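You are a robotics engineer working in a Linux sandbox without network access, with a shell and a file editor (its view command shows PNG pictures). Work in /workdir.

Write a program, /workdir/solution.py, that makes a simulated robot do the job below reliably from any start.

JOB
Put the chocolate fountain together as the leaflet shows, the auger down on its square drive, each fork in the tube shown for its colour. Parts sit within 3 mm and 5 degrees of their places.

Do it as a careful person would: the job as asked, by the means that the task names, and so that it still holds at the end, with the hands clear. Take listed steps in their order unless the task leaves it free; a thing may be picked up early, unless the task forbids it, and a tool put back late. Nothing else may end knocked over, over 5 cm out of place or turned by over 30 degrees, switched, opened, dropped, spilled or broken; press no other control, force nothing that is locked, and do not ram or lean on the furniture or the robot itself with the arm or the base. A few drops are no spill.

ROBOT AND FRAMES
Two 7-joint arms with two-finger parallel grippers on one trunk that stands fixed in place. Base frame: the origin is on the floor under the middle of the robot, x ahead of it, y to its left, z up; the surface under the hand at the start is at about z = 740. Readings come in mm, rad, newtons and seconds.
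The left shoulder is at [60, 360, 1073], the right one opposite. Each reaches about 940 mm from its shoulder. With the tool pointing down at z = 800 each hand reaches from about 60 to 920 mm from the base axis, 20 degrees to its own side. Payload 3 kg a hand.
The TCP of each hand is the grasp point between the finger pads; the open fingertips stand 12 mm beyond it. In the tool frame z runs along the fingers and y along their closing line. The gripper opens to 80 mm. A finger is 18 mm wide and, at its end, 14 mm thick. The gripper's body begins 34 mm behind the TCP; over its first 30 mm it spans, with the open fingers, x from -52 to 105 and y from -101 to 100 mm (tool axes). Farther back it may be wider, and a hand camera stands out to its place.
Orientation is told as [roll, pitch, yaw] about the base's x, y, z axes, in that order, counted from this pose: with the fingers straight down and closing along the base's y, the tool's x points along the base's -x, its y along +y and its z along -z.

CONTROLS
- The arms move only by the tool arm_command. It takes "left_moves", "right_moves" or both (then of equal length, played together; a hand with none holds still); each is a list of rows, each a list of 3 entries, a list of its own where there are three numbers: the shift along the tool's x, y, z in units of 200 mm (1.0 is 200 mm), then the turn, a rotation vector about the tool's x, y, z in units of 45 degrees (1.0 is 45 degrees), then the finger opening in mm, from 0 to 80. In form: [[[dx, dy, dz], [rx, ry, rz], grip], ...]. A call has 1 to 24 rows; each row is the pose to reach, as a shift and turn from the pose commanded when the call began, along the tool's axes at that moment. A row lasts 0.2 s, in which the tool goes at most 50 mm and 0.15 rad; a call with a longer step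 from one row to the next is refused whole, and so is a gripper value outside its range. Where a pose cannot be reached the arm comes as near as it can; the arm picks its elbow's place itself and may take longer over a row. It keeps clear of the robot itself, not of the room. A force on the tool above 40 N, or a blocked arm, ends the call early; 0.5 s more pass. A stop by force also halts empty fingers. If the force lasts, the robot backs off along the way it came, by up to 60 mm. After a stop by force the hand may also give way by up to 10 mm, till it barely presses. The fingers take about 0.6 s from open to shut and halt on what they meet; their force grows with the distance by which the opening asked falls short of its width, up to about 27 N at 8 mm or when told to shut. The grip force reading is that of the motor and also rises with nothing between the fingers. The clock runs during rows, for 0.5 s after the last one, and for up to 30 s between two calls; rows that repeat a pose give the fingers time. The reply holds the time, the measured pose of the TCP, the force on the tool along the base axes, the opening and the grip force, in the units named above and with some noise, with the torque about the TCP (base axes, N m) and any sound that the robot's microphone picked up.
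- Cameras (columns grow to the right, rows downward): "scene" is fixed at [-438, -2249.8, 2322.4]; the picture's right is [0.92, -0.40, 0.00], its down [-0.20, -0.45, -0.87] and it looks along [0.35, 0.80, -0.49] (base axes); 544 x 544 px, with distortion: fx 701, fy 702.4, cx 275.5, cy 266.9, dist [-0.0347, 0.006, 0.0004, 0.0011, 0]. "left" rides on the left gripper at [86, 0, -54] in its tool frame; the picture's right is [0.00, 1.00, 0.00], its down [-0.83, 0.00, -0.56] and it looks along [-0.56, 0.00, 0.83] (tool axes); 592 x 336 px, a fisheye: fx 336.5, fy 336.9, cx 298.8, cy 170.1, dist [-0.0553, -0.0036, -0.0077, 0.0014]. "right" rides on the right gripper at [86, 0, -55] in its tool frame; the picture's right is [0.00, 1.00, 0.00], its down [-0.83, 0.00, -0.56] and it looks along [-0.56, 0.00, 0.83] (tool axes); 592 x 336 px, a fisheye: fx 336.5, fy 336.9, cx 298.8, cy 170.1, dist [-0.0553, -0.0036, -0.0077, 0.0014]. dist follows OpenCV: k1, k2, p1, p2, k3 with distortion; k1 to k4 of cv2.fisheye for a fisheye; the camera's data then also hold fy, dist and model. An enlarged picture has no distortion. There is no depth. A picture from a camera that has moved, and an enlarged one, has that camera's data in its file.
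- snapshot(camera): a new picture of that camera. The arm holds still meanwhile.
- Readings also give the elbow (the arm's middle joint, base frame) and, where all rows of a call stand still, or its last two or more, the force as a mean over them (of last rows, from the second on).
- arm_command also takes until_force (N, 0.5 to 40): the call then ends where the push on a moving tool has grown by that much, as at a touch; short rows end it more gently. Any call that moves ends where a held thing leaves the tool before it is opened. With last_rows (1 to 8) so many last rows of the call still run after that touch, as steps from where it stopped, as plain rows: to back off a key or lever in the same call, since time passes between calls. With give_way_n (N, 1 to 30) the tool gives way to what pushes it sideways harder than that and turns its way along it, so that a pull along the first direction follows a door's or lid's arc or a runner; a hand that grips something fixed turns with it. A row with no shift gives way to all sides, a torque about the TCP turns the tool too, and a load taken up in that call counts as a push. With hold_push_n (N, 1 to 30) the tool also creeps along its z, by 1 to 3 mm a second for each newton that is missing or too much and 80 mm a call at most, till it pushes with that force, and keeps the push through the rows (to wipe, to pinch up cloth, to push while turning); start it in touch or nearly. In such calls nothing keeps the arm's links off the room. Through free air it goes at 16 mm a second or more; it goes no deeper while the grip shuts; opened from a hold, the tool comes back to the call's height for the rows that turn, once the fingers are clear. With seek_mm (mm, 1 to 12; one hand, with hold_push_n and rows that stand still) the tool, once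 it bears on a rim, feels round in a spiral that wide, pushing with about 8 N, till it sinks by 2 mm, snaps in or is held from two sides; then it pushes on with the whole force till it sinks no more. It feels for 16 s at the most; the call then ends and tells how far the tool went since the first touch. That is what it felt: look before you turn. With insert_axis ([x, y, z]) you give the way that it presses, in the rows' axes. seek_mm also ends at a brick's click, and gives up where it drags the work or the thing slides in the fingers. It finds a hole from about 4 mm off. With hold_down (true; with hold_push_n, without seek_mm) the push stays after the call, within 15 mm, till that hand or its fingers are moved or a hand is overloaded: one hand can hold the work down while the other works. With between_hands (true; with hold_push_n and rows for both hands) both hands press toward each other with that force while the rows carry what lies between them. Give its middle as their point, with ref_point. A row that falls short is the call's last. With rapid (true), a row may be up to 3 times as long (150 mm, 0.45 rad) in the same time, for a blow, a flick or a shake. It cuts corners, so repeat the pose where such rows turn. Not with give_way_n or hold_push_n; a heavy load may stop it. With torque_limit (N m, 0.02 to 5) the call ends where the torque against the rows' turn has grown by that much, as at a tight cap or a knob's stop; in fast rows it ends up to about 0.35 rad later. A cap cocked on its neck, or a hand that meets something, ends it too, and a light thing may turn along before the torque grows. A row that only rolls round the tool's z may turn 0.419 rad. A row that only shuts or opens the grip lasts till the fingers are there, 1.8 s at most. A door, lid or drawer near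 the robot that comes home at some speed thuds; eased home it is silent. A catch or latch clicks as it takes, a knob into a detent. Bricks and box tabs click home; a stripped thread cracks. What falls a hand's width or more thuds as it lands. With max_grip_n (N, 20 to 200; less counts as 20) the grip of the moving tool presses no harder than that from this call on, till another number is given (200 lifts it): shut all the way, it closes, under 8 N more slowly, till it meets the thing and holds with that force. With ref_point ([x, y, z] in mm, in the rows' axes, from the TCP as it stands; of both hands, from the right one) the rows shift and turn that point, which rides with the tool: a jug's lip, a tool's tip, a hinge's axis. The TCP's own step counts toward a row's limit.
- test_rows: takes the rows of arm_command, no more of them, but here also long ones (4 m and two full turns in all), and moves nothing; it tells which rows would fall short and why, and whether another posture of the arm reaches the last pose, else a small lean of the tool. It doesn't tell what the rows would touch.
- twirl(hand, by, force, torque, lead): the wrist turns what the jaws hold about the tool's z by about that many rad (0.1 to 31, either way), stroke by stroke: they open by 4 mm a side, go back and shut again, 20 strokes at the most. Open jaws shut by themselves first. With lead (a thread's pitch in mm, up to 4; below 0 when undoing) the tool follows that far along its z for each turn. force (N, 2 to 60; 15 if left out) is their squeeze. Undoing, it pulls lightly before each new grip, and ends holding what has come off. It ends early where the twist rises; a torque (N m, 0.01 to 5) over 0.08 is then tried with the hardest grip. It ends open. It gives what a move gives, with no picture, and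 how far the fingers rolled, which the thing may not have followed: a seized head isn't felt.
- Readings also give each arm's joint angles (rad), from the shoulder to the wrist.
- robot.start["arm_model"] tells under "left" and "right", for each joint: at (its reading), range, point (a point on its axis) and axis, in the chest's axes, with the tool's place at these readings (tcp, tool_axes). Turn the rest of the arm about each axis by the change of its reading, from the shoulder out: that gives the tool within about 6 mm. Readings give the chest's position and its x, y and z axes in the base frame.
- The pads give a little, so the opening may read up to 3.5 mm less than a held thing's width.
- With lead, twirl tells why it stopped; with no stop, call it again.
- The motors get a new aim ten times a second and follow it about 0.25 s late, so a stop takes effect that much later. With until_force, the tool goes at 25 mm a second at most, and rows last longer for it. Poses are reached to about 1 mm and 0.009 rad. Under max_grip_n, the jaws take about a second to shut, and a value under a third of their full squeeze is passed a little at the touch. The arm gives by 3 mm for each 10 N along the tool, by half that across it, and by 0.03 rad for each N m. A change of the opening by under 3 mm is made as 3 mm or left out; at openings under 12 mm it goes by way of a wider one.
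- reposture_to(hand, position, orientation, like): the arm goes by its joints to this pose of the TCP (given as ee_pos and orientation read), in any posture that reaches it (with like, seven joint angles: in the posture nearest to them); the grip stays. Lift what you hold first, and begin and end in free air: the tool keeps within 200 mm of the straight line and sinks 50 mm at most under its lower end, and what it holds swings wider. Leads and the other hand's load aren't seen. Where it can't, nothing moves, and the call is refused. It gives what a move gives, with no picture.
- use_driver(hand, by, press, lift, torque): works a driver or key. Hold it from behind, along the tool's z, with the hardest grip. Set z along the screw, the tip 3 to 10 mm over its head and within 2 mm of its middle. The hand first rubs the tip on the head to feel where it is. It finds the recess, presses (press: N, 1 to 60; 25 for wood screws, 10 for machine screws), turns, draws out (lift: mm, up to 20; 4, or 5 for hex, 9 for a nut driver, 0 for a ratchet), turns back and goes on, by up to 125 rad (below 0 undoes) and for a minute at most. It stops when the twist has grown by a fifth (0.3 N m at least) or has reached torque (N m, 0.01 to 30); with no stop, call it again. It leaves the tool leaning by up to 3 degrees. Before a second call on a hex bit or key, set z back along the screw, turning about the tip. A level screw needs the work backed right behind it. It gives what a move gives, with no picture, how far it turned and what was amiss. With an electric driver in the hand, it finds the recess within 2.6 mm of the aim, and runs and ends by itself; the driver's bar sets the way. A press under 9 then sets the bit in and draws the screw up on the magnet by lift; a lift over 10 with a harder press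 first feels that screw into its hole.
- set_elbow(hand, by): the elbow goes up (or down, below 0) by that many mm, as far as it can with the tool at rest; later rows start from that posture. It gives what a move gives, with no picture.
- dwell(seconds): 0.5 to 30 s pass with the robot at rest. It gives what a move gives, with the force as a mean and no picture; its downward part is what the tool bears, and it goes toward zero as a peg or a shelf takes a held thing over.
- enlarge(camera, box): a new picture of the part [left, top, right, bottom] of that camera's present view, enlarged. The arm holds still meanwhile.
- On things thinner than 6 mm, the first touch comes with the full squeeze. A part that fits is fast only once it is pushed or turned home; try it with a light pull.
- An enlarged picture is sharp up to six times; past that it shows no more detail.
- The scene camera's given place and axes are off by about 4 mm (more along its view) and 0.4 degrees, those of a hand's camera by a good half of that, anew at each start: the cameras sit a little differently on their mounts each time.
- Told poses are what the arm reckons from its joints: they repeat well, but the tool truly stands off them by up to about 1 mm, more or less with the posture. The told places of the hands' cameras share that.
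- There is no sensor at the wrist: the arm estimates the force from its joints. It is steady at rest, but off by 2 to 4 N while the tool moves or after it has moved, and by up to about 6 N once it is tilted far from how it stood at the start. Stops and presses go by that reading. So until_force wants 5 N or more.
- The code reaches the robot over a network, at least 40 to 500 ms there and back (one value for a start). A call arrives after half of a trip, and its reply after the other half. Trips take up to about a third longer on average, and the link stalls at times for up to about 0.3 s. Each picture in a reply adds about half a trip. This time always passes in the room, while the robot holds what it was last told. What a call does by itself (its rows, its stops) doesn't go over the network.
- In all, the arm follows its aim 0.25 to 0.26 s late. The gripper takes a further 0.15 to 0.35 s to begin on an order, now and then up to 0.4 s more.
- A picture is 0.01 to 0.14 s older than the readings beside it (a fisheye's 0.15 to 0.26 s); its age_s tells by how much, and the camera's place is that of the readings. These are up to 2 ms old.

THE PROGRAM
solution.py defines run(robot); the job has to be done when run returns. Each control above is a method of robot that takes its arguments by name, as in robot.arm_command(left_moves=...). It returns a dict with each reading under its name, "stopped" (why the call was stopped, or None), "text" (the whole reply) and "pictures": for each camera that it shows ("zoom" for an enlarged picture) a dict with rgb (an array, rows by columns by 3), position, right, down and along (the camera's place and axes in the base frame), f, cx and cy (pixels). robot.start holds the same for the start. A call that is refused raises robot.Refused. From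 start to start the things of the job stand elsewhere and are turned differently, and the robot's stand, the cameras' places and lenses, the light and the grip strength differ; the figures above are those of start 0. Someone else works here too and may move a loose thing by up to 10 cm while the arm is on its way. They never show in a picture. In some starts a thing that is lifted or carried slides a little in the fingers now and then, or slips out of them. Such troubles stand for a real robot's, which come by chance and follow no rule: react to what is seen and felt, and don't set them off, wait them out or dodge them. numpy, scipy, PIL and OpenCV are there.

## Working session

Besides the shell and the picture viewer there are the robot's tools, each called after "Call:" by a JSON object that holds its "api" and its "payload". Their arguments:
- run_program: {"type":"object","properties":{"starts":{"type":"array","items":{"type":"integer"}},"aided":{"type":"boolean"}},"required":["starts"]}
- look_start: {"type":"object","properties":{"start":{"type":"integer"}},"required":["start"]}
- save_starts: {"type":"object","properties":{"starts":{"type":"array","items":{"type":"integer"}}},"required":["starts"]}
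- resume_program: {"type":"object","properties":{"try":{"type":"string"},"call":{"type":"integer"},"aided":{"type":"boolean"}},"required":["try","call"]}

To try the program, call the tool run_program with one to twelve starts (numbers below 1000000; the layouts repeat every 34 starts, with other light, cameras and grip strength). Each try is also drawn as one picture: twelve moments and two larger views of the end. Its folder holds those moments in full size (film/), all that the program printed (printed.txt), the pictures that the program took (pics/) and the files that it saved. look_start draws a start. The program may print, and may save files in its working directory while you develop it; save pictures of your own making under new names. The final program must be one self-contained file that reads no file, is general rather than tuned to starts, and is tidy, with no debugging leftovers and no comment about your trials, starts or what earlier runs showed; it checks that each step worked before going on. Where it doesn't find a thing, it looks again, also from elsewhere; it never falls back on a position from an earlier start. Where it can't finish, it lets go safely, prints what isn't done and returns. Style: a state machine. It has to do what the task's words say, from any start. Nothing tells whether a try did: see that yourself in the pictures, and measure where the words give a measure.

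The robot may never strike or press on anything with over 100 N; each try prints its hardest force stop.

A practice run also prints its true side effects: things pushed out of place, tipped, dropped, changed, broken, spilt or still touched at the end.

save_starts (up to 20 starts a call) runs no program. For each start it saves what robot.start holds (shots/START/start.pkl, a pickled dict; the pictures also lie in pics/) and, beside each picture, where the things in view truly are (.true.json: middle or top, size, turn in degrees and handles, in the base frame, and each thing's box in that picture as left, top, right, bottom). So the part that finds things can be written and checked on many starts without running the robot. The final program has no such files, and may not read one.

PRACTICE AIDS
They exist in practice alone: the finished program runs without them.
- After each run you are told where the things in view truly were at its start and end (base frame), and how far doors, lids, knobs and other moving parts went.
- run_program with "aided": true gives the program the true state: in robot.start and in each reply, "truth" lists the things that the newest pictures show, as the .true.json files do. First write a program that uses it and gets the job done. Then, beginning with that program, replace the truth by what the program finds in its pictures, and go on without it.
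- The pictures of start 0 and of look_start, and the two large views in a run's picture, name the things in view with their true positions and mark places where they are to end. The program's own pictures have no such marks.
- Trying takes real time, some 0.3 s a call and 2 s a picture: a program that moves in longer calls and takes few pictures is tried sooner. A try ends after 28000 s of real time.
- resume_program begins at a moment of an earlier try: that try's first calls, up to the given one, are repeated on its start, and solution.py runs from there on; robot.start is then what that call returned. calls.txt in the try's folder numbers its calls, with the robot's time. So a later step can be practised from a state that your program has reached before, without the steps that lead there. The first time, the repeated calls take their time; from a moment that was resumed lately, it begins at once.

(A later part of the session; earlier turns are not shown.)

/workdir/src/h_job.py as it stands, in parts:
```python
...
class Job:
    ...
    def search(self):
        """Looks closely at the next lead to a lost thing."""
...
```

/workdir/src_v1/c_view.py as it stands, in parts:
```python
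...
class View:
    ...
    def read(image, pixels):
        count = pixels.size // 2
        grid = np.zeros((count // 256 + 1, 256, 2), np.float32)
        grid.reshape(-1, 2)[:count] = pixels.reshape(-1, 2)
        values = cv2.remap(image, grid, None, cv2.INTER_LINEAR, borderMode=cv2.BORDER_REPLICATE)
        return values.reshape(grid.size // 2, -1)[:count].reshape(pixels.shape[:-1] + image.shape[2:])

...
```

Call:
{"api": "run_program", "payload": {"starts": [427,428,429,430,431,432,433,434,435,436,437,438], "aided": true}}

```text
start 427: the program ran to its end; ended at 1184 s after 720 calls; force stops 0; side effects: none; picture: runs/035_start427/film.png
truly, at the start (base frame, mm): fountain base middle [589.0, 44.0, 797.0], turned 90.0 degrees; fountain basin middle [590.0, 283.0, 760.0], turned -94.0 degrees; riser tube middle [820.0, 127.0, 774.0], turned 108.0 degrees; large tier middle [628.0, 520.0, 758.0], turned 157.0 degrees; riser tube middle [617.0, -236.0, 774.0], turned 90.0 degrees; medium tier middle [920.0, 457.0, 757.0], turned -180.0 degrees; riser tube middle [761.0, -330.0, 774.0], turned 111.0 degrees; small tier middle [786.0, 306.0, 756.0], turned -74.0 degrees; fountain crown middle [784.0, -15.0, 756.0], turned 140.0 degrees; auger middle [908.0, 338.0, 850.0], turned -67.0 degrees; dipping fork middle [794.0, -169.0, 760.0], turned -92.0 degrees; dipping fork middle [797.0, -97.0, 760.0], turned -92.0 degrees; dipping fork middle [793.0, -205.0, 760.0], turned -92.0 degrees; dipping fork middle [796.0, -133.0, 760.0], turned -92.0 degrees; fork rest middle [783.0, -150.0, 749.0], turned -92.0 degrees
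truly, at the end (base frame, mm): fountain base middle [589.0, 44.0, 797.0], turned 90.0 degrees; fountain basin middle [589.0, 11.0, 845.0], turned -117.0 degrees; riser tube middle [589.0, 11.0, 931.0], turned 92.0 degrees; large tier middle [589.0, 12.0, 879.0], turned 82.0 degrees; riser tube middle [589.0, 11.0, 876.0], turned 113.0 degrees; medium tier middle [589.0, 11.0, 936.0], turned -63.0 degrees; riser tube middle [589.0, 11.0, 987.0], turned 84.0 degrees; small tier middle [589.0, 11.0, 993.0], turned -100.0 degrees; fountain crown middle [589.0, 11.0, 1025.0], turned -77.0 degrees; auger middle [588.0, 11.0, 941.0], turned 179.0 degrees; dipping fork middle [645.0, 137.0, 832.0], turned -179.0 degrees; dipping fork middle [607.0, 138.0, 832.0], turned -179.0 degrees; dipping fork middle [569.0, 137.0, 832.0], turned -179.0 degrees; dipping fork middle [531.0, 135.0, 832.0], turned -179.0 degrees; door slab middle [631.0, -445.0, 774.0], turned -90.0 degrees
END progress 13 troubles {} calls 720 cpu 62 t 1183.7

start 428: the program ran to its end; ended at 1078 s after 675 calls; force stops 0; side effects: none; picture: runs/035_start428/film.png
truly, at the start (base frame, mm): fountain base middle [567.0, -10.0, 797.0], turned -96.0 degrees; fountain basin middle [583.0, 257.0, 760.0], turned -3.0 degrees; riser tube middle [538.0, -287.0, 774.0], turned -150.0 degrees; large tier middle [663.0, 459.0, 758.0], turned -82.0 degrees; riser tube middle [888.0, -281.0, 774.0], turned -36.0 degrees; medium tier middle [890.0, 450.0, 757.0], turned -150.0 degrees; riser tube middle [651.0, -366.0, 774.0], turned -126.0 degrees; small tier middle [778.0, 189.0, 756.0], turned -86.0 degrees; fountain crown middle [801.0, -253.0, 756.0], turned -75.0 degrees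; auger middle [789.0, 300.0, 850.0], turned -105.0 degrees; dipping fork middle [667.0, -243.0, 760.0], turned -90.0 degrees; dipping fork middle [667.0, -171.0, 760.0], turned -90.0 degrees; dipping fork middle [667.0, -279.0, 760.0], turned -90.0 degrees; dipping fork middle [667.0, -207.0, 760.0], turned -90.0 degrees; fork rest middle [655.0, -225.0, 749.0], turned -90.0 degrees; gable wall middle [707.0, -495.0, 796.0], turned -90.0 degrees
truly, at the end (base frame, mm): fountain base middle [567.0, -10.0, 797.0], turned -96.0 degrees; fountain basin middle [571.0, 23.0, 845.0], turned -17.0 degrees; riser tube middle [571.0, 23.0, 876.0], turned -121.0 degrees; large tier middle [571.0, 23.0, 879.0], turned -148.0 degrees; riser tube middle [571.0, 23.0, 987.0], turned -179.0 degrees; medium tier middle [571.0, 24.0, 936.0], turned -37.0 degrees; riser tube middle [571.0, 23.0, 931.0], turned -13.0 degrees; small tier middle [571.0, 23.0, 993.0], turned -63.0 degrees; fountain crown middle [571.0, 23.0, 1025.0], turned -45.0 degrees; auger middle [571.0, 23.0, 941.0], turned -92.0 degrees; dipping fork middle [502.0, -98.0, 832.0], turned -45.0 degrees; dipping fork middle [539.0, -101.0, 832.0], turned -46.0 degrees; dipping fork middle [577.0, -104.0, 832.0], turned -35.0 degrees; dipping fork middle [616.0, -108.0, 832.0], turned 55.0 degrees; door slab middle [581.0, -495.0, 774.0], turned -90.0 degrees; side wall middle [623.0, -495.0, 776.0], turned -90.0 degrees
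END progress 13 troubles {} calls 675 cpu 61 t 1078.0

start 429: the program ran to its end; ended at 1274 s after 815 calls; force stops 0; side effects: none; picture: runs/035_start429/film.png
truly, at the start (base frame, mm): fountain base middle [489.0, 32.0, 797.0], turned -162.0 degrees; fountain basin middle [588.0, 282.0, 760.0], turned -97.0 degrees; riser tube middle [883.0, -180.0, 774.0], turned 87.0 degrees; large tier middle [487.0, 513.0, 758.0], turned -159.0 degrees; riser tube middle [733.0, -209.0, 774.0], turned 155.0 degrees; medium tier middle [707.0, 466.0, 757.0], turned 78.0 degrees; riser tube middle [759.0, -44.0, 774.0], turned 93.0 degrees; small tier middle [761.0, 261.0, 756.0], turned -91.0 degrees; fountain crown middle [711.0, 76.0, 756.0], turned 30.0 degrees; auger middle [807.0, 348.0, 850.0], turned -85.0 degrees; dipping fork middle [607.0, -241.0, 760.0], turned -77.0 degrees; dipping fork middle [591.0, -171.0, 760.0], turned -77.0 degrees; dipping fork middle [615.0, -276.0, 760.0], turned -77.0 degrees; dipping fork middle [599.0, -206.0, 760.0], turned -77.0 degrees; narrow pot middle [807.0, 348.0, 777.0], turned -85.0 degrees; fork rest middle [591.0, -226.0, 749.0], turned -77.0 degrees
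truly, at the end (base frame, mm): fountain base middle [489.0, 32.0, 797.0], turned -162.0 degrees; fountain basin middle [520.0, 41.0, 845.0], turned -127.0 degrees; riser tube middle [521.0, 41.0, 987.0], turned -5.0 degrees; large tier middle [521.0, 40.0, 879.0], turned 134.0 degrees; riser tube middle [521.0, 41.0, 931.0], turned 178.0 degrees; medium tier middle [521.0, 41.0, 936.0], turned 38.0 degrees; riser tube middle [521.0, 41.0, 876.0], turned 108.0 degrees; small tier middle [521.0, 41.0, 993.0], turned -160.0 degrees; fountain crown middle [521.0, 41.0, 1025.0], turned -52.0 degrees; auger middle [521.0, 41.0, 941.0], turned -157.0 degrees; dipping fork middle [382.0, 57.0, 832.0], turned -72.0 degrees; dipping fork middle [394.0, 20.0, 832.0], turned -72.0 degrees; dipping fork middle [407.0, -16.0, 832.0], turned -72.0 degrees; dipping fork middle [419.0, -52.0, 832.0], turned -72.0 degrees; door slab middle [531.0, -445.0, 774.0], turned -90.0 degrees; side wall middle [573.0, -445.0, 776.0], turned -90.0 degrees
END progress 13 troubles {4: 1} calls 815 cpu 86 t 1274.2

start 430: the program ran to its end; ended at 1002 s after 677 calls; force stops 0; side effects: none; picture: runs/035_start430/film.png
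truly, at the start (base frame, mm): fountain base middle [502.0, 44.0, 797.0], turned -169.0 degrees; fountain basin middle [529.0, 324.0, 760.0], turned -106.0 degrees; riser tube middle [864.0, -177.0, 774.0], turned -96.0 degrees; large tier middle [609.0, 545.0, 758.0], turned -114.0 degrees; riser tube middle [724.0, 121.0, 774.0], turned 133.0 degrees; medium tier middle [879.0, 473.0, 757.0], turned 81.0 degrees; riser tube middle [459.0, -188.0, 774.0], turned -6.0 degrees; small tier middle [718.0, 221.0, 756.0], turned -110.0 degrees; fountain crown middle [737.0, -12.0, 756.0], turned -74.0 degrees; auger middle [720.0, 332.0, 850.0], turned -71.0 degrees; dipping fork middle [656.0, -222.0, 760.0], turned -57.0 degrees; dipping fork middle [617.0, -162.0, 760.0], turned -57.0 degrees; dipping fork middle [676.0, -252.0, 760.0], turned -57.0 degrees; dipping fork middle [636.0, -192.0, 760.0], turned -57.0 degrees; fork rest middle [636.0, -214.0, 749.0], turned -57.0 degrees; gable wall middle [657.0, -445.0, 796.0], turned -90.0 degrees
truly, at the end (base frame, mm): fountain base middle [502.0, 44.0, 797.0], turned -169.0 degrees; fountain basin middle [534.0, 49.0, 845.0], turned -128.0 degrees; riser tube middle [534.0, 48.0, 987.0], turned -81.0 degrees; large tier middle [534.0, 49.0, 879.0], turned 146.0 degrees; riser tube middle [534.0, 49.0, 876.0], turned 125.0 degrees; medium tier middle [535.0, 48.0, 936.0], turned 81.0 degrees; riser tube middle [534.0, 48.0, 931.0], turned 17.0 degrees; small tier middle [534.0, 48.0, 993.0], turned -95.0 degrees; fountain crown middle [535.0, 48.0, 1025.0], turned 1.0 degrees; auger middle [534.0, 49.0, 941.0], turned 101.0 degrees; dipping fork middle [399.0, 82.0, 832.0], turned -79.0 degrees; dipping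 fork middle [407.0, 43.0, 832.0], turned -79.0 degrees; dipping fork middle [413.0, 7.0, 832.0], turned -86.0 degrees; dipping fork middle [421.0, -31.0, 832.0], turned -79.0 degrees; door slab middle [531.0, -445.0, 774.0], turned -90.0 degrees; side wall middle [573.0, -445.0, 776.0], turned -90.0 degrees
END progress 13 troubles {} calls 677 cpu 67 t 1002.3

start 431: the program ran to its end; ended at 2527 s after 1189 calls; force stops 0; side effects: fountain tube on the floor; picture: runs/035_start431/film.png
truly, at the start (base frame, mm): fountain base middle [602.0, 32.0, 797.0], turned -179.0 degrees; fountain basin middle [591.0, 281.0, 760.0], turned -93.0 degrees; riser tube middle [803.0, -104.0, 774.0], turned 86.0 degrees; large tier middle [583.0, 490.0, 758.0], turned -159.0 degrees; riser tube middle [870.0, -268.0, 774.0], turned 51.0 degrees; medium tier middle [797.0, 414.0, 757.0], turned 30.0 degrees; riser tube middle [692.0, -318.0, 774.0], turned 13.0 degrees; small tier middle [795.0, 173.0, 756.0], turned 169.0 degrees; fountain crown middle [806.0, 19.0, 756.0], turned -59.0 degrees; auger middle [896.0, 280.0, 850.0], turned -99.0 degrees; dipping fork middle [689.0, -177.0, 760.0], turned -61.0 degrees; dipping fork middle [653.0, -115.0, 760.0], turned -61.0 degrees; dipping fork middle [706.0, -209.0, 760.0], turned -61.0 degrees; dipping fork middle [671.0, -146.0, 760.0], turned -61.0 degrees; fork rest middle [669.0, -168.0, 749.0], turned -61.0 degrees; gable wall middle [707.0, -495.0, 796.0], turned -90.0 degrees
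truly, at the end (base frame, mm): fountain base middle [602.0, 32.0, 797.0], turned -179.0 degrees; fountain basin middle [634.0, 32.0, 845.0], turned -115.0 degrees; riser tube middle [635.0, 32.0, 876.0], turned 101.0 degrees; large tier middle [635.0, 31.0, 879.0], turned 110.0 degrees; riser tube middle [870.0, -268.0, 774.0], turned 51.0 degrees; medium tier middle [797.0, 414.0, 757.0], turned 30.0 degrees; small tier middle [795.0, 173.0, 756.0], turned 169.0 degrees; fountain crown middle [421.0, 150.0, 756.0], turned 140.0 degrees; auger middle [896.0, 280.0, 850.0], turned -99.0 degrees; dipping fork middle [682.0, -154.0, 760.0], turned -60.0 degrees; dipping fork middle [653.0, -114.0, 760.0], turned -61.0 degrees; dipping fork middle [701.0, -185.0, 760.0], turned -74.0 degrees; dipping fork middle [671.0, -145.0, 760.0], turned -65.0 degrees; door slab middle [581.0, -495.0, 774.0], turned -90.0 degrees; side wall middle [623.0, -495.0, 776.0], turned -90.0 degrees
END progress 3 troubles {3: 8} calls 1189 cpu 448 t 2527.1

start 432: the program ran to its end; ended at 1391 s after 834 calls; force stops 2, the hardest at 40 N; side effects: none; picture: runs/035_start432/film.png
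truly, at the start (base frame, mm): fountain base middle [629.0, -5.0, 797.0], turned -87.0 degrees; fountain basin middle [660.0, 255.0, 760.0], turned -90.0 degrees; riser tube middle [532.0, -252.0, 774.0], turned 153.0 degrees; large tier middle [537.0, 449.0, 758.0], turned -107.0 degrees; riser tube middle [953.0, -264.0, 774.0], turned 147.0 degrees; medium tier middle [787.0, 437.0, 757.0], turned 156.0 degrees; riser tube middle [696.0, -341.0, 774.0], turned -161.0 degrees; small tier middle [825.0, 196.0, 756.0], turned -93.0 degrees; fountain crown middle [817.0, 42.0, 756.0], turned -101.0 degrees; auger middle [865.0, 290.0, 850.0], turned -65.0 degrees; dipping fork middle [673.0, -235.0, 760.0], turned -92.0 degrees; dipping fork middle [675.0, -163.0, 760.0], turned -92.0 degrees; dipping fork middle [671.0, -271.0, 760.0], turned -92.0 degrees; dipping fork middle [674.0, -199.0, 760.0], turned -92.0 degrees; fork rest middle [661.0, -217.0, 749.0], turned -92.0 degrees; door slab middle [581.0, -495.0, 774.0], turned -90.0 degrees
truly, at the end (base frame, mm): fountain base middle [629.0, -5.0, 797.0], turned -87.0 degrees; fountain basin middle [628.0, 27.0, 845.0], turned -112.0 degrees; riser tube middle [628.0, 27.0, 876.0], turned 175.0 degrees; large tier middle [627.0, 28.0, 879.0], turned -145.0 degrees; riser tube middle [628.0, 27.0, 987.0], turned 49.0 degrees; medium tier middle [628.0, 27.0, 936.0], turned 119.0 degrees; riser tube middle [628.0, 27.0, 931.0], turned -56.0 degrees; small tier middle [628.0, 26.0, 993.0], turned -154.0 degrees; fountain crown middle [628.0, 27.0, 1025.0], turned 42.0 degrees; auger middle [628.0, 28.0, 941.0], turned -92.0 degrees; dipping fork middle [578.0, -102.0, 832.0], turned -37.0 degrees; dipping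 fork middle [617.0, -100.0, 832.0], turned 4.0 degrees; dipping fork middle [655.0, -98.0, 832.0], turned 53.0 degrees; dipping fork middle [692.0, -96.0, 832.0], turned 3.0 degrees; door slab middle [581.0, -495.0, 774.0], turned -90.0 degrees; side wall middle [623.0, -495.0, 776.0], turned -90.0 degrees
END progress 13 troubles {} calls 834 cpu 72 t 1390.4

start 433: the program ran to its end; ended at 2147 s after 1020 calls; force stops 0; side effects: none; picture: runs/035_start433/film.png
truly, at the start (base frame, mm): fountain base middle [541.0, -48.0, 797.0], turned -178.0 degrees; fountain basin middle [529.0, 248.0, 760.0], turned -116.0 degrees; riser tube middle [757.0, 82.0, 774.0], turned 64.0 degrees; large tier middle [498.0, 470.0, 758.0], turned -179.0 degrees; riser tube middle [429.0, -291.0, 774.0], turned 81.0 degrees; medium tier middle [835.0, 440.0, 757.0], turned -14.0 degrees; riser tube middle [912.0, -295.0, 774.0], turned 150.0 degrees; small tier middle [769.0, 185.0, 756.0], turned -87.0 degrees; fountain crown middle [745.0, -54.0, 756.0], turned 101.0 degrees; auger middle [705.0, 284.0, 850.0], turned -94.0 degrees; dipping fork middle [617.0, -243.0, 760.0], turned -90.0 degrees; dipping fork middle [617.0, -171.0, 760.0], turned -90.0 degrees; dipping fork middle [617.0, -279.0, 760.0], turned -90.0 degrees; dipping fork middle [617.0, -207.0, 760.0], turned -90.0 degrees; fork rest middle [605.0, -225.0, 749.0], turned -90.0 degrees; narrow pot middle [705.0, 284.0, 777.0], turned -94.0 degrees
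truly, at the end (base frame, mm): fountain base middle [541.0, -48.0, 797.0], turned -178.0 degrees; fountain basin middle [575.0, -48.0, 845.0], turned -135.0 degrees; large tier middle [576.0, -48.0, 879.0], turned 99.0 degrees; medium tier middle [575.0, -49.0, 936.0], turned -58.0 degrees; riser tube middle [575.0, -49.0, 987.0], turned 3.0 degrees; small tier middle [575.0, -48.0, 993.0], turned -112.0 degrees; fountain crown middle [777.0, -24.0, 765.0], turned 118.0 degrees; auger middle [574.0, -48.0, 941.0], turned 93.0 degrees; dipping fork middle [617.0, -243.0, 760.0], turned -90.0 degrees; dipping fork middle [617.0, -171.0, 760.0], turned -90.0 degrees; dipping fork middle [617.0, -279.0, 760.0], turned -90.0 degrees; dipping fork middle [617.0, -207.0, 760.0], turned -90.0 degrees; door slab middle [531.0, -495.0, 774.0], turned -90.0 degrees; side wall middle [573.0, -495.0, 776.0], turned -90.0 degrees; side wall middle [615.0, -495.0, 776.0], turned -90.0 degrees
END progress 8 troubles {7: 1, 8: 8} calls 1020 cpu 317 t 2146.8

start 434: the program ran to its end; ended at 1276 s after 821 calls; force stops 0; side effects: none; picture: runs/035_start434/film.png
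truly, at the start (base frame, mm): fountain base middle [523.0, 50.0, 797.0], turned 150.0 degrees; fountain basin middle [633.0, 319.0, 760.0], turned -93.0 degrees; riser tube middle [809.0, 106.0, 774.0], turned -50.0 degrees; large tier middle [647.0, 530.0, 758.0], turned 97.0 degrees; riser tube middle [827.0, -133.0, 774.0], turned 149.0 degrees; medium tier middle [934.0, 505.0, 757.0], turned -83.0 degrees; riser tube middle [712.0, -112.0, 774.0], turned 97.0 degrees; small tier middle [802.0, 216.0, 756.0], turned -170.0 degrees; fountain crown middle [721.0, 60.0, 756.0], turned -15.0 degrees; auger middle [857.0, 367.0, 850.0], turned -81.0 degrees; dipping fork middle [532.0, -214.0, 760.0], turned -116.0 degrees; dipping fork middle [563.0, -149.0, 760.0], turned -116.0 degrees; dipping fork middle [516.0, -246.0, 760.0], turned -116.0 degrees; dipping fork middle [548.0, -181.0, 760.0], turned -116.0 degrees; fork rest middle [529.0, -192.0, 749.0], turned -116.0 degrees; leaflet middle [974.0, 90.0, 873.0], turned -90.0 degrees
truly, at the end (base frame, mm): fountain base middle [523.0, 50.0, 797.0], turned 149.0 degrees; fountain basin middle [551.0, 32.0, 845.0], turned -116.0 degrees; large tier middle [551.0, 32.0, 879.0], turned 12.0 degrees; riser tube middle [551.0, 32.0, 987.0], turned 171.0 degrees; medium tier middle [551.0, 33.0, 936.0], turned 30.0 degrees; small tier middle [551.0, 32.0, 993.0], turned 159.0 degrees; fountain crown middle [551.0, 33.0, 1025.0], turned -101.0 degrees; auger middle [551.0, 33.0, 941.0], turned 155.0 degrees; dipping fork middle [471.0, 147.0, 832.0], turned -121.0 degrees; dipping fork middle [452.0, 113.0, 832.0], turned -128.0 degrees; dipping fork middle [433.0, 81.0, 832.0], turned -120.0 degrees;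 dipping fork middle [412.0, 48.0, 832.0], turned -121.0 degrees; door slab middle [581.0, -445.0, 774.0], turned -90.0 degrees; side wall middle [623.0, -445.0, 776.0], turned -90.0 degrees
END progress 13 troubles {2: 1, 7: 1} calls 821 cpu 119 t 1276.0

start 435: the program ran to its end; ended at 1087 s after 692 calls; force stops 0; side effects: none; picture: runs/035_start435/film.png
truly, at the start (base frame, mm): fountain base middle [498.0, 102.0, 797.0], turned 132.0 degrees; fountain basin middle [616.0, 375.0, 760.0], turned -80.0 degrees; riser tube middle [802.0, 8.0, 774.0], turned -131.0 degrees; large tier middle [547.0, 611.0, 758.0], turned -47.0 degrees; riser tube middle [513.0, -93.0, 774.0], turned -172.0 degrees; medium tier middle [928.0, 569.0, 757.0], turned -74.0 degrees; riser tube middle [805.0, -140.0, 774.0], turned -128.0 degrees; small tier middle [821.0, 323.0, 756.0], turned -100.0 degrees; fountain crown middle [706.0, 68.0, 756.0], turned -64.0 degrees; auger middle [834.0, 446.0, 850.0], turned -92.0 degrees; dipping fork middle [664.0, -169.0, 760.0], turned -85.0 degrees; dipping fork middle [659.0, -97.0, 760.0], turned -85.0 degrees; dipping fork middle [667.0, -205.0, 760.0], turned -85.0 degrees; dipping fork middle [661.0, -133.0, 760.0], turned -85.0 degrees; fork rest middle [651.0, -152.0, 749.0], turned -85.0 degrees
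truly, at the end (base frame, mm): fountain base middle [498.0, 102.0, 797.0], turned 132.0 degrees; fountain basin middle [519.0, 77.0, 845.0], turned -109.0 degrees; riser tube middle [519.0, 77.0, 931.0], turned 5.0 degrees; large tier middle [519.0, 77.0, 879.0], turned -159.0 degrees; riser tube middle [519.0, 77.0, 876.0], turned 173.0 degrees; medium tier middle [519.0, 77.0, 936.0], turned 75.0 degrees; riser tube middle [519.0, 77.0, 987.0], turned -98.0 degrees; small tier middle [519.0, 76.0, 993.0], turned -161.0 degrees; fountain crown middle [519.0, 76.0, 1025.0], turned -139.0 degrees; auger middle [519.0, 76.0, 941.0], turned -132.0 degrees; dipping fork middle [477.0, 209.0, 832.0], turned -138.0 degrees; dipping fork middle [449.0, 183.0, 832.0], turned -138.0 degrees; dipping fork middle [420.0, 158.0, 832.0], turned -123.0 degrees; dipping fork middle [392.0, 134.0, 832.0], turned -138.0 degrees; door slab middle [581.0, -395.0, 774.0], turned -90.0 degrees; side wall middle [623.0, -395.0, 776.0], turned -90.0 degrees
END progress 13 troubles {} calls 692 cpu 75 t 1087.0

start 436: the program ran to its end; ended at 1281 s after 810 calls; force stops 0; side effects: none; picture: runs/035_start436/film.png
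truly, at the start (base frame, mm): fountain base middle [656.0, -2.0, 797.0], turned -83.0 degrees; fountain basin middle [626.0, 288.0, 760.0], turned 103.0 degrees; riser tube middle [755.0, -181.0, 774.0], turned 161.0 degrees; large tier middle [595.0, 498.0, 758.0], turned 98.0 degrees; riser tube middle [582.0, -362.0, 774.0], turned 51.0 degrees; medium tier middle [915.0, 450.0, 757.0], turned 70.0 degrees; riser tube middle [791.0, -325.0, 774.0], turned 120.0 degrees; small tier middle [803.0, 187.0, 756.0], turned -81.0 degrees; fountain crown middle [929.0, -288.0, 756.0], turned -27.0 degrees; auger middle [843.0, 304.0, 850.0], turned -96.0 degrees; dipping fork middle [613.0, -246.0, 760.0], turned -93.0 degrees; dipping fork middle [617.0, -175.0, 760.0], turned -93.0 degrees; dipping fork middle [611.0, -282.0, 760.0], turned -93.0 degrees; dipping fork middle [615.0, -210.0, 760.0], turned -93.0 degrees; fork rest middle [602.0, -228.0, 749.0], turned -93.0 degrees; narrow pot middle [843.0, 304.0, 777.0], turned -96.0 degrees
truly, at the end (base frame, mm): fountain base middle [656.0, -2.0, 797.0], turned -83.0 degrees; fountain basin middle [653.0, 30.0, 845.0], turned 80.0 degrees; riser tube middle [652.0, 30.0, 876.0], turned -154.0 degrees; large tier middle [653.0, 30.0, 879.0], turned 1.0 degrees; riser tube middle [653.0, 30.0, 987.0], turned 88.0 degrees; medium tier middle [653.0, 31.0, 936.0], turned -159.0 degrees; riser tube middle [653.0, 31.0, 931.0], turned 146.0 degrees; small tier middle [653.0, 30.0, 993.0], turned -126.0 degrees; fountain crown middle [653.0, 31.0, 1025.0], turned -118.0 degrees; auger middle [652.0, 31.0, 941.0], turned -84.0 degrees; dipping fork middle [613.0, -102.0, 832.0], turned 7.0 degrees; dipping fork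 middle [650.0, -98.0, 832.0], turned 7.0 degrees; dipping fork middle [687.0, -91.0, 832.0], turned 7.0 degrees; dipping fork middle [726.0, -86.0, 832.0], turned 7.0 degrees; door slab middle [581.0, -495.0, 774.0], turned -90.0 degrees; side wall middle [623.0, -495.0, 776.0], turned -90.0 degrees
END progress 13 troubles {3: 1} calls 810 cpu 86 t 1281.4

start 437: the program ran to its end; ended at 1305 s after 714 calls; force stops 0; side effects: none; picture: runs/035_start437/film.png
truly, at the start (base frame, mm): fountain base middle [525.0, 25.0, 797.0], turned 5.0 degrees; fountain basin middle [558.0, 270.0, 760.0], turned 9.0 degrees; riser tube middle [874.0, -229.0, 774.0], turned -159.0 degrees; large tier middle [507.0, 480.0, 758.0], turned 84.0 degrees; riser tube middle [727.0, -355.0, 774.0], turned 158.0 degrees; medium tier middle [800.0, 428.0, 757.0], turned 176.0 degrees; riser tube middle [383.0, -141.0, 774.0], turned 135.0 degrees; small tier middle [746.0, 169.0, 756.0], turned -23.0 degrees; fountain crown middle [749.0, -5.0, 756.0], turned 39.0 degrees; auger middle [727.0, 293.0, 850.0], turned -125.0 degrees; dipping fork middle [642.0, -232.0, 760.0], turned -85.0 degrees; dipping fork middle [636.0, -160.0, 760.0], turned -85.0 degrees; dipping fork middle [645.0, -268.0, 760.0], turned -85.0 degrees; dipping fork middle [639.0, -196.0, 760.0], turned -85.0 degrees; narrow pot middle [727.0, 293.0, 777.0], turned -125.0 degrees; fork rest middle [629.0, -215.0, 749.0], turned -85.0 degrees
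truly, at the end (base frame, mm): fountain base middle [525.0, 25.0, 797.0], turned 5.0 degrees; fountain basin middle [493.0, 24.0, 845.0], turned -22.0 degrees; riser tube middle [494.0, 24.0, 987.0], turned -129.0 degrees; large tier middle [493.0, 23.0, 879.0], turned -6.0 degrees; riser tube middle [493.0, 24.0, 931.0], turned 180.0 degrees; medium tier middle [494.0, 24.0, 936.0], turned 86.0 degrees; riser tube middle [493.0, 24.0, 876.0], turned 172.0 degrees; small tier middle [494.0, 24.0, 993.0], turned -31.0 degrees; fountain crown middle [494.0, 24.0, 1025.0], turned 136.0 degrees; auger middle [492.0, 24.0, 941.0], turned 7.0 degrees; dipping fork middle [624.0, -23.0, 832.0], turned 95.0 degrees; dipping fork middle [622.0, 15.0, 832.0], turned 94.0 degrees; dipping fork middle [616.0, 53.0, 832.0], turned 94.0 degrees; dipping fork middle [614.0, 90.0, 832.0], turned 94.0 degrees; door slab middle [531.0, -495.0, 774.0], turned -90.0 degrees; side wall middle [573.0, -495.0, 776.0], turned -90.0 degrees
END progress 13 troubles {} calls 714 cpu 65 t 1304.9

start 438: the program ran to its end; ended at 1576 s after 793 calls; force stops 1, the hardest at 40 N; side effects: none; picture: runs/035_start438/film.png
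truly, at the start (base frame, mm): fountain base middle [641.0, 55.0, 797.0], turned -92.0 degrees; fountain basin middle [437.0, 304.0, 760.0], turned 78.0 degrees; riser tube middle [651.0, 236.0, 774.0], turned -149.0 degrees; large tier middle [597.0, 529.0, 758.0], turned -78.0 degrees; riser tube middle [639.0, -312.0, 774.0], turned 165.0 degrees; medium tier middle [832.0, 493.0, 757.0], turned -134.0 degrees; riser tube middle [751.0, -296.0, 774.0], turned 126.0 degrees; small tier middle [747.0, 264.0, 756.0], turned -97.0 degrees; fountain crown middle [816.0, 142.0, 756.0], turned -58.0 degrees; auger middle [721.0, 366.0, 850.0], turned -86.0 degrees; dipping fork middle [675.0, -177.0, 760.0], turned -91.0 degrees; dipping fork middle [676.0, -105.0, 760.0], turned -91.0 degrees; dipping fork middle [674.0, -213.0, 760.0], turned -91.0 degrees; dipping fork middle [675.0, -141.0, 760.0], turned -91.0 degrees; narrow pot middle [721.0, 366.0, 777.0], turned -86.0 degrees; fork rest middle [663.0, -159.0, 749.0], turned -91.0 degrees
truly, at the end (base frame, mm): fountain base middle [641.0, 55.0, 797.0], turned -92.0 degrees; fountain basin middle [643.0, 88.0, 845.0], turned 63.0 degrees; riser tube middle [644.0, 88.0, 876.0], turned 114.0 degrees; large tier middle [643.0, 87.0, 879.0], turned -158.0 degrees; riser tube middle [643.0, 88.0, 987.0], turned 53.0 degrees; medium tier middle [644.0, 88.0, 936.0], turned 106.0 degrees; riser tube middle [644.0, 88.0, 931.0], turned -129.0 degrees; small tier middle [643.0, 88.0, 993.0], turned -7.0 degrees; fountain crown middle [642.0, 87.0, 1025.0], turned -59.0 degrees; auger middle [643.0, 88.0, 941.0], turned -88.0 degrees; dipping fork middle [581.0, -37.0, 832.0], turned -2.0 degrees; dipping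 fork middle [619.0, -39.0, 832.0], turned -2.0 degrees; dipping fork middle [657.0, -38.0, 832.0], turned -2.0 degrees; dipping fork middle [695.0, -40.0, 832.0], turned -22.0 degrees; door slab middle [581.0, -445.0, 774.0], turned -90.0 degrees; side wall middle [623.0, -445.0, 776.0], turned -90.0 degrees
END progress 13 troubles {2: 1} calls 793 cpu 89 t 1575.4
```

```bash
cd /workdir; grep -n -B14 -A12 "slipped" runs/035_start431/log.txt | cut -c1-210 | head -70; echo ======; grep -v "^   fit\|^   down" runs/035_start433/log.txt | sed -n '/take seat auger/,$p' | cut -c1-200 | head -90
```

```text
41-   fit#199 riser 0.57 d[-0.4  0.3 -0. ] up[0. 0.] ERR[-0.5 -0.3 -0.5] tilt0
42-[199 t371] take seat large tier left 22 pick[581.  488.5 777.   60.    0. ] drop[633.9  31.5 898.  -30.    0. ]
43-   fit#206 large tier 0.54 d[ 1.7  1.6 -0.2] up[0. 0.] 2nd 0.47 ERR[-0.3  0.1 -0.2] tilt0
44-[210 t393] seat
45-   fit#218 large tier 0.58 d[-0.8 -0.2 -0. ] up[-0.3  0.2] 2nd 0.58 ERR[-0.4  0.2 -0.2] tilt0
46-   down#221 high -0.4 foot-off [ 0.5 -0.1] yaw -30 F[-0.3, -0.9, 0.1]
47-[221 t414] check_seated
48-   fit#225 large tier 0.54 d[ 0.1 -0.5  0. ] up[0. 0.] ERR[-0.9  0.4  0. ] tilt0
49-[225 t419] sight_tower
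50-   fit#234 riser 0.70 d[ 0.5 -0.5  0. ] up[0. 0.] ERR[-0.4 -0.6 -0.5] tilt0
51-[234 t438] take seat riser right 24 pick[ 693.5 -320.   799.    15.     0. ] drop[634.   31.9 956.   37.5   0. ]
52-   fit#239 riser 0.69 d[-2.6  2.2 -0. ] up[0. 0.] ERR[-1.1  0.2  0.5] tilt0
53-[246 t459] seat
54-   STOP 247 stopped in row 4 (right hand): the held thing left the tool; the commanded pose is now the measured one [[690.1, -317.2, 874.6]]
55:seat: the riser has slipped out of the fingers
56-[247 t460] recover
57-   SOUND 249 ['heard: thud']
58-[249 t464] resurvey
59-   SOUND 250 ['heard: thud']
60-    leads [[654, -177, 762], [697, -192, 762], [691, -317, 762], [591, 101, 762], [699, 31, 860], [601, 88, 860], [601, -25, 860]]
61-[273 t501] search
62-    locate#279 riser lead[ 653.9 -177.4  762.5] -> 0.27 [ 628.2 -146.7  761.9] tilt 89 ERR[  -6.8 -178.7 -114.1] tilt0 cpu 6
63-[284 t531] search
64-    locate#291 riser lead[ 697.4 -192.1  762.5] -> 0.32 [ 718.1 -103.3  760.3] tilt 91 ERR[  83.1 -135.3 -115.7] tilt0 cpu 5
65-[296 t559] search
66-    locate#303 riser lead[ 690.7 -317.   762.5] -> 0.11 [ 692.8 -210.   762.9] tilt 80 ERR[-177.2   58.   -11.1] tilt0 cpu 6
67-[312 t594] search
======
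[370 t692] take seat auger left 23 pick[ 704.   284.5  949.4 -120.    10. ] drop[ 575.   -47.9 1040.4 -120.    10. ]
[383 t715] seat
   STOP 385 stopped in row 6 (left hand): the held thing left the tool; the commanded pose is now the measured one [[574.6, 139.3, 1156.3]]
   SOUND 385 ['heard: thud']
seat: the auger has slipped out of the fingers
[385 t720] recover
[389 t726] resurvey
    leads [[589, 168, 754], [633, 27, 754], [590, 124, 754], [640, -48, 860], [542, 8, 860], [542, -104, 860]]
[416 t770] search
    locate#425 auger lead[589.3 168.1 754. ] -> 0.24 [593.1 252.1 758.2] tilt 91 ERR[ -0.9 -27.9   5.2] tilt90 cpu 23
[433 t809] search
    locate#439 auger lead[632.7  27.5 754. ] -> 0.05 [634.9  19.4 752.8] tilt 91 ERR[  40.9 -260.6   -0.2] tilt90 cpu 23
[445 t854] search
    locate#453 auger lead[590.5 124.2 754. ] -> 0.49 [593.1 269.3 754.6] tilt 90 ERR[ -0.9 -10.7   1.6] tilt90 cpu 26
[460 t906] search
    locate#468 auger lead[593.1 269.3 754.6] -> 0.53 [594.  280.8 754.7] tilt 91 ERR[-0.   0.8  1.7] tilt90 cpu 25
[474 t959] take aside auger left 6 pick[606.  370.5 755.6  59.9  30.7] drop[ 380.    90.   933.  -112.5  -60. ]
[491 t1023] put_aside
[510 t1058] sight_tower
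[525 t1085] take seat auger right 25 pick[379.5  90.  940.   52.5   0. ] drop[ 575.   -47.9 1039.    30.     0. ]
[536 t1105] seat
[549 t1132] turn_auger
[560 t1147] check_seated
[564 t1152] sight_tower
[567 t1157] take seat crown right 10 pick[744.5 -54.5 773.6 -45.   24. ] drop[ 573.5  -48.2 1042.6   30.    24. ]
[581 t1185] seat
   STOP 582 stopped in row 4 (right hand): the held thing left the tool; the commanded pose is now the measured one [[745.3, -55.3, 848.1]]
seat: the crown has slipped out of the fingers
[583 t1192] recover
[585 t1196] resurvey
    leads [[548, -488, 756], [785, -27, 765], [745, -55, 765], [631, 27, 765], [532, 26, 765], [639, -48, 860], [542, 8, 860], [542, -104, 860]]
[611 t1240] search
    locate#617 crown lead[ 548.  -488.   756.5] -> 0.51 [ 633.4 -501.   766.8] tilt 84 ERR[-143.6 -477.     1.8] tilt79 cpu 6
[624 t1275] search
    locate#628 crown lead[ 633.4 -501.   766.8] -> 0.37 [ 676.3 -470.6  769. ] tilt 87 ERR[-100.7 -446.6    4. ] tilt79 cpu 6
[634 t1300] search
    locate#645 crown lead[785.  -27.1 765.4] -> 0.56 [775.6 -24.4 765.1] tilt 79 ERR[-1.4 -0.4  0.1] tilt79 cpu 5
[653 t1347] take aside crown right -17 pick[762.7 -34.2 762.  217.   -4.4] drop[ 403.8 -230.   762.2  180.    -4. ]
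take: the right hand has met something on its way to the crown
[665 t1382] recover
[666 t1384] resurvey
    leads [[548, -486, 756], [785, -27, 765], [631, 27, 765], [533, 27, 765], [639, -48, 860], [542, 8, 860], [542, -104, 860]]
[695 t1435] search
    locate#701 crown lead[ 548.  -486.5  756.5] -> 0.37 [ 553.5 -504.5  765.4] tilt 89 ERR[-223.5 -480.5    0.4] tilt79 cpu 6
[707 t1468] search
    locate#716 crown lead[785.1 -26.7 765.4] -> 0.56 [775.8 -24.3 764.9] tilt 80 ERR[-1.2 -0.3 -0.1] tilt79 cpu 5
[724 t1508] sight_tower
[733 t1531] take seat crown right -34 pick[762.7 -33.9 762.   51.5   6.4] drop[ 574.2  -48.1 1040.   -37.5    0. ]
take: the right hand has met something on its way to the crown
[751 t1569] recover
[752 t1570] resurvey
    leads [[548, -486, 756], [785, -27, 765], [631, 28, 765], [533, 27, 765], [640, -49, 860], [543, 8, 860], [543, -105, 860]]
[782 t1622] search
    locate#788 crown lead[ 548.  -486.5  756.5] -> 0.44 [ 588.5 -488.1  762.7] tilt 83 ERR[-188.5 -464.1   -2.3] tilt79 cpu 6
[794 t1657] search
    locate#803 crown lead[785.  -27.  765.4] -> 0.57 [775.8 -24.3 765.7] tilt 79 ERR[-1.2 -0.3  0.7] tilt79 cpu 5
[814 t1702] sight_tower
[824 t1727] take seat crown right -25 pick[762.8 -34.  762.4  29.3   5.4] drop[ 575.2  -48.6 1040.   -37.5    0. ]
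take: the right hand has met something on its way to the crown
[840 t1761] recover
[841 t1762] resurvey
    leads [[548, -488, 756], [785, -27, 765], [631, 27, 765], [532, 26, 765], [640, -48, 860], [543, 8, 860], [543, -105, 860]]
[870 t1813] search
    locate#876 crown lead[ 548.  -488.   756.5] -> 0.46 [ 588.7 -490.9  767.9] tilt 84 ERR[-188.3 -466.9    2.9] tilt79 cpu 5
choose: there is no way to take the crown
[884 t1850] recover
[886 t1860] resurvey
    leads [[548, -488, 756], [785, -27, 765], [1054, 52, 765], [589, -491, 765], [631, 27, 765], [532, 27, 765], [640, -48, 860], [543, 8, 860], [543, -105, 860]]
[913 t1906] search
    locate#919 crown lead[ 548.  -488.   756.5] -> 0.46 [ 588.8 -490.6  766.6] tilt 83 ERR[-188.2 -466.6    1.6] tilt79 cpu 5
choose: there is no way to take the crown
[927 t1942] recover
[929 t1952] resurvey
    leads [[548, -488, 756], [785, -27, 765], [589, -491, 765], [630, 27, 765], [532, 26, 765], [640, -48, 860], [543, 8, 860], [543, -105, 860]]
[957 t2000] search
    locate#963 crown lead[ 548.  -488.   756.5] -> 0.47 [ 588.9 -491.   768.7] tilt 84 ERR[-188.1 -467.     3.7] tilt79 cpu 5
choose: there is no way to take the crown
[971 t2036] recover
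[973 t2046] resurvey
    leads [[548, -488, 756], [785, -27, 765], [589, -491, 765], [632, 27, 765], [532, 26, 765], [640, -48, 860], [543, 8, 860], [543, -105, 860]]
[1001 t2092] search
    locate#1007 crown lead[ 548.  -488.   756.5] -> 0.46 [ 588.2 -486.3  765.4] tilt 83 ERR[-188.8 -462.3    0.4] tilt79 cpu 6
choose: there is no way to take the crown
[1015 t2128] give_up
not done: crown, red fork, yellow fork, green fork, blue fork
```

```bash
cd /workdir; for s in 429 432 434 436 438; do echo "== $s"; grep -h "^[a-z_]*: \|STOP\|SOUND\|locate#" runs/035_start$s/log.txt | cut -c1-220; done
```

```text
== 429
take: the fingers have not caught the medium tier
    locate#291 medium tier lead[711.5 382.  757. ] -> 0.70 [712.7 383.  757.3] tilt 1 ERR[-0.3 -0.   0.3] tilt0 cpu 5
== 432
== 434
   STOP 179 stopped in row 5 (left hand): the held thing left the tool; the commanded pose is now the measured one [[646.2, 531.7, 806.8]]
take: the large tier has slipped out of the fingers
    locate#215 large tier lead[647.  530.5 758. ] -> 0.66 [645.8 531.6 758. ] tilt 2 ERR[-0.2  0.6  0. ] tilt0 cpu 5
check_seated: the auger is not seen in its place
    locate#491 auger lead[551.3  31.8 941.5] -> 0.58 [552.7  33.4 942.4] tilt 1 ERR[1.7 0.4 1.4] tilt0 cpu 21
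== 436
take: the riser is not where it was
    locate#247 riser lead[ 825.5 -234.5  774.5] -> 0.68 [ 828.8 -234.5  773.3] tilt 0 ERR[ 0.8  0.5 -0.7] tilt0 cpu 5
== 438
   STOP 193 stopped in row 5 (left hand): the held thing left the tool; the commanded pose is now the measured one [[596.9, 528.5, 806.5]]
take: the large tier has slipped out of the fingers
    locate#230 large tier lead[597.5 524.5 758. ] -> 0.67 [599.2 526.8 757.6] tilt 1 ERR[ 1.2 -0.2 -0.4] tilt0 cpu 5
```

```bash
cd /workdir; python - <<'E'
import glob,re
for f in sorted(glob.glob('runs/0*_start*/log.txt')):
    L=open(f).read().split('\n')
    if any('EMULATED' in l for l in L) and False: continue
    last=None
    for i,l in enumerate(L):
        m=re.match(r'\[(\d+) t(\d+)\] take (\w+) (.*?) (left|right) (-?\d+) pick\[(.*?)\]',l)
        if m: last=m
        if 'STOP' in l and 'left the tool' in l and last and not any('EMULATED' in k for k in L[max(i-2,0):i+3]):
            st=[k for k in L[:i] if re.match(r'\[\d+ t',k)][-1].split()[2]
            pos=re.search(r'\[\[(.*)\]\]',l)
            loc=[k for k in L[i:i+40] if 'locate#' in k and re.search(r'-> 0\.[4-9]',k)]
            print(f[5:-8],last[4],last[3],st,'pick',[round(float(x)) for x in last[7].split()],'at',pos and pos[1],'|',(re.sub(r' +',' ',loc[0].split('->')[1])[:42] if loc else '-'))
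E
```

```text
021_start0 riser seat seat pick [874, -335, 800, 180, 10] at None | -
022_start10 large tier seat seat pick [506, 452, 777, 15, 0] at 446.6, 356.7, 1052.2 | -
022_start29 riser seat seat pick [874, -230, 801, 15, -15] at 872.4, -230.1, 875.1 | -
023_start10 basin aside take pick [484, 235, 769, 52, 0] at 485.0, 236.5, 798.8 | -
024_start14 riser seat seat pick [796, -317, 799, -82, 0] at 771.9, -267.3, 891.3 |  0.56 [ 740.4 -315.4 762.2] tilt 91 ERR[ 1
024_start14 riser aside take pick [760, -310, 762, 15, 16] at 762.2, -309.5, 798.4 |  0.57 [ 758.5 -310.9 761.5] tilt 90 ERR[ 0
024_start14 riser aside resurvey pick [778, -305, 762, 18, 0] at 394.7, -526.2, 969.8 |  0.58 [ 355.8 -425.9 762.5] tilt 90 ERR[ 0
024_start14 auger seat put_aside pick [316, 207, 756, 28, 1] at 390.3, -691.8, 798.2 |  0.52 [ 396.8 -615. 753.4] tilt 89 ERR[ 1.
026_start26 crown seat seat pick [722, 61, 774, 60, 24] at 664.1, 188.9, 953.2 |  0.60 [503.8 242.8 756.1] tilt 179 ERR[-0.
027_start15 riser seat seat pick [851, -354, 799, 0, 0] at 854.2, -353.6, 830.8 |  0.68 [ 842.4 -357.9 773.9] tilt 1 ERR[ 0.
027_start25 riser seat seat pick [428, -292, 800, 8, 10] at 428.2, -291.1, 875.6 |  0.75 [ 433.9 -311.6 774.4] tilt 0 ERR[-0.
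027_start26 riser seat take pick [712, -112, 799, 22, 0] at 711.6, -111.1, 828.9 |  0.67 [ 826.3 -131.3 774.5] tilt 0 ERR[-0.
027_start27 auger seat take pick [833, 448, 951, 8, -30] at 830.0, 447.2, 991.6 |  0.47 [827.2 445.6 851.2] tilt 0 ERR[-0.8 
027_start28 large tier seat take pick [594, 498, 777, 75, 0] at 596.2, 499.3, 806.5 |  0.63 [599.9 495.6 758.7] tilt 1 ERR[-0.1 
028_start13 large tier seat seat pick [528, 502, 777, 15, 0] at 528.6, 502.5, 895.8 |  0.61 [524.9 501.9 758.2] tilt 1 ERR[-0.1 
028_start13 large tier seat seat pick [525, 502, 777, 15, 0] at 525.6, 501.1, 906.6 |  0.61 [524.7 499.7 757.8] tilt 1 ERR[ 0.7 
028_start13 riser seat take pick [858, -198, 800, 38, -8] at 862.0, -196.8, 830.4 |  0.64 [ 859.9 -197.2 774. ] tilt 1 ERR[-1.
028_start5 riser seat seat pick [401, -132, 799, -52, 0] at 400.3, -131.7, 874.2 |  0.57 [ 340. -191.7 761.9] tilt 90 ERR[-0.
028_start5 riser seat seat pick [754, -234, 799, 8, 0] at 711.1, -179.0, 898.5 |  0.55 [ 712.2 -289. 761.4] tilt 90 ERR[ 0.
028_start9 riser seat seat pick [848, -140, 801, 195, 17] at 668.8, -103.5, 872.3 |  0.59 [713.2 -90.9 762.6] tilt 91 ERR[-0.8
030_start0 basin seat seat pick [542, 193, 770, -22, 0] at 563.2, 74.1, 915.8 |  0.63 [551.5 135.1 754.4] tilt 0 ERR[-1.5 
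030_start0 riser seat seat pick [872, -336, 800, 158, 10] at 791.6, -253.8, 871.1 |  0.43 [ 807.8 -311.9 762.1] tilt 90 ERR[-0
030_start9 basin seat seat pick [578, 358, 770, 0, 0] at 560.6, 283.4, 908.6 |  0.58 [571.1 329.5 755.5] tilt 0 ERR[ 0.1 
033_start310 riser seat seat pick [864, -260, 800, 8, -8] at 738.6, -122.8, 868.1 |  0.60 [ 835.1 -204.9 761.9] tilt 90 ERR[-0
033_start312 riser seat seat pick [508, -202, 799, -52, 0] at 533.8, -103.4, 936.5 |  0.51 [ 634.4 -105.4 766.8] tilt 80 ERR[-0
035_start431 riser seat seat pick [694, -320, 799, 15, 0] at 690.1, -317.2, 874.6 | -
035_start433 auger seat seat pick [704, 284, 949, -120, 10] at 574.6, 139.3, 1156.3 |  0.49 [593.1 269.3 754.6] tilt 90 ERR[ -0.
035_start433 crown seat seat pick [744, -54, 774, -45, 24] at 745.3, -55.3, 848.1 |  0.51 [ 633.4 -501. 766.8] tilt 84 ERR[-14
035_start434 large tier seat take pick [647, 530, 777, 52, 0] at 646.2, 531.7, 806.8 |  0.66 [645.8 531.6 758. ] tilt 2 ERR[-0.2 
035_start438 large tier seat take pick [596, 526, 777, 52, 0] at 596.9, 528.5, 806.5 |  0.67 [599.2 526.8 757.6] tilt 1 ERR[ 1.2 
```

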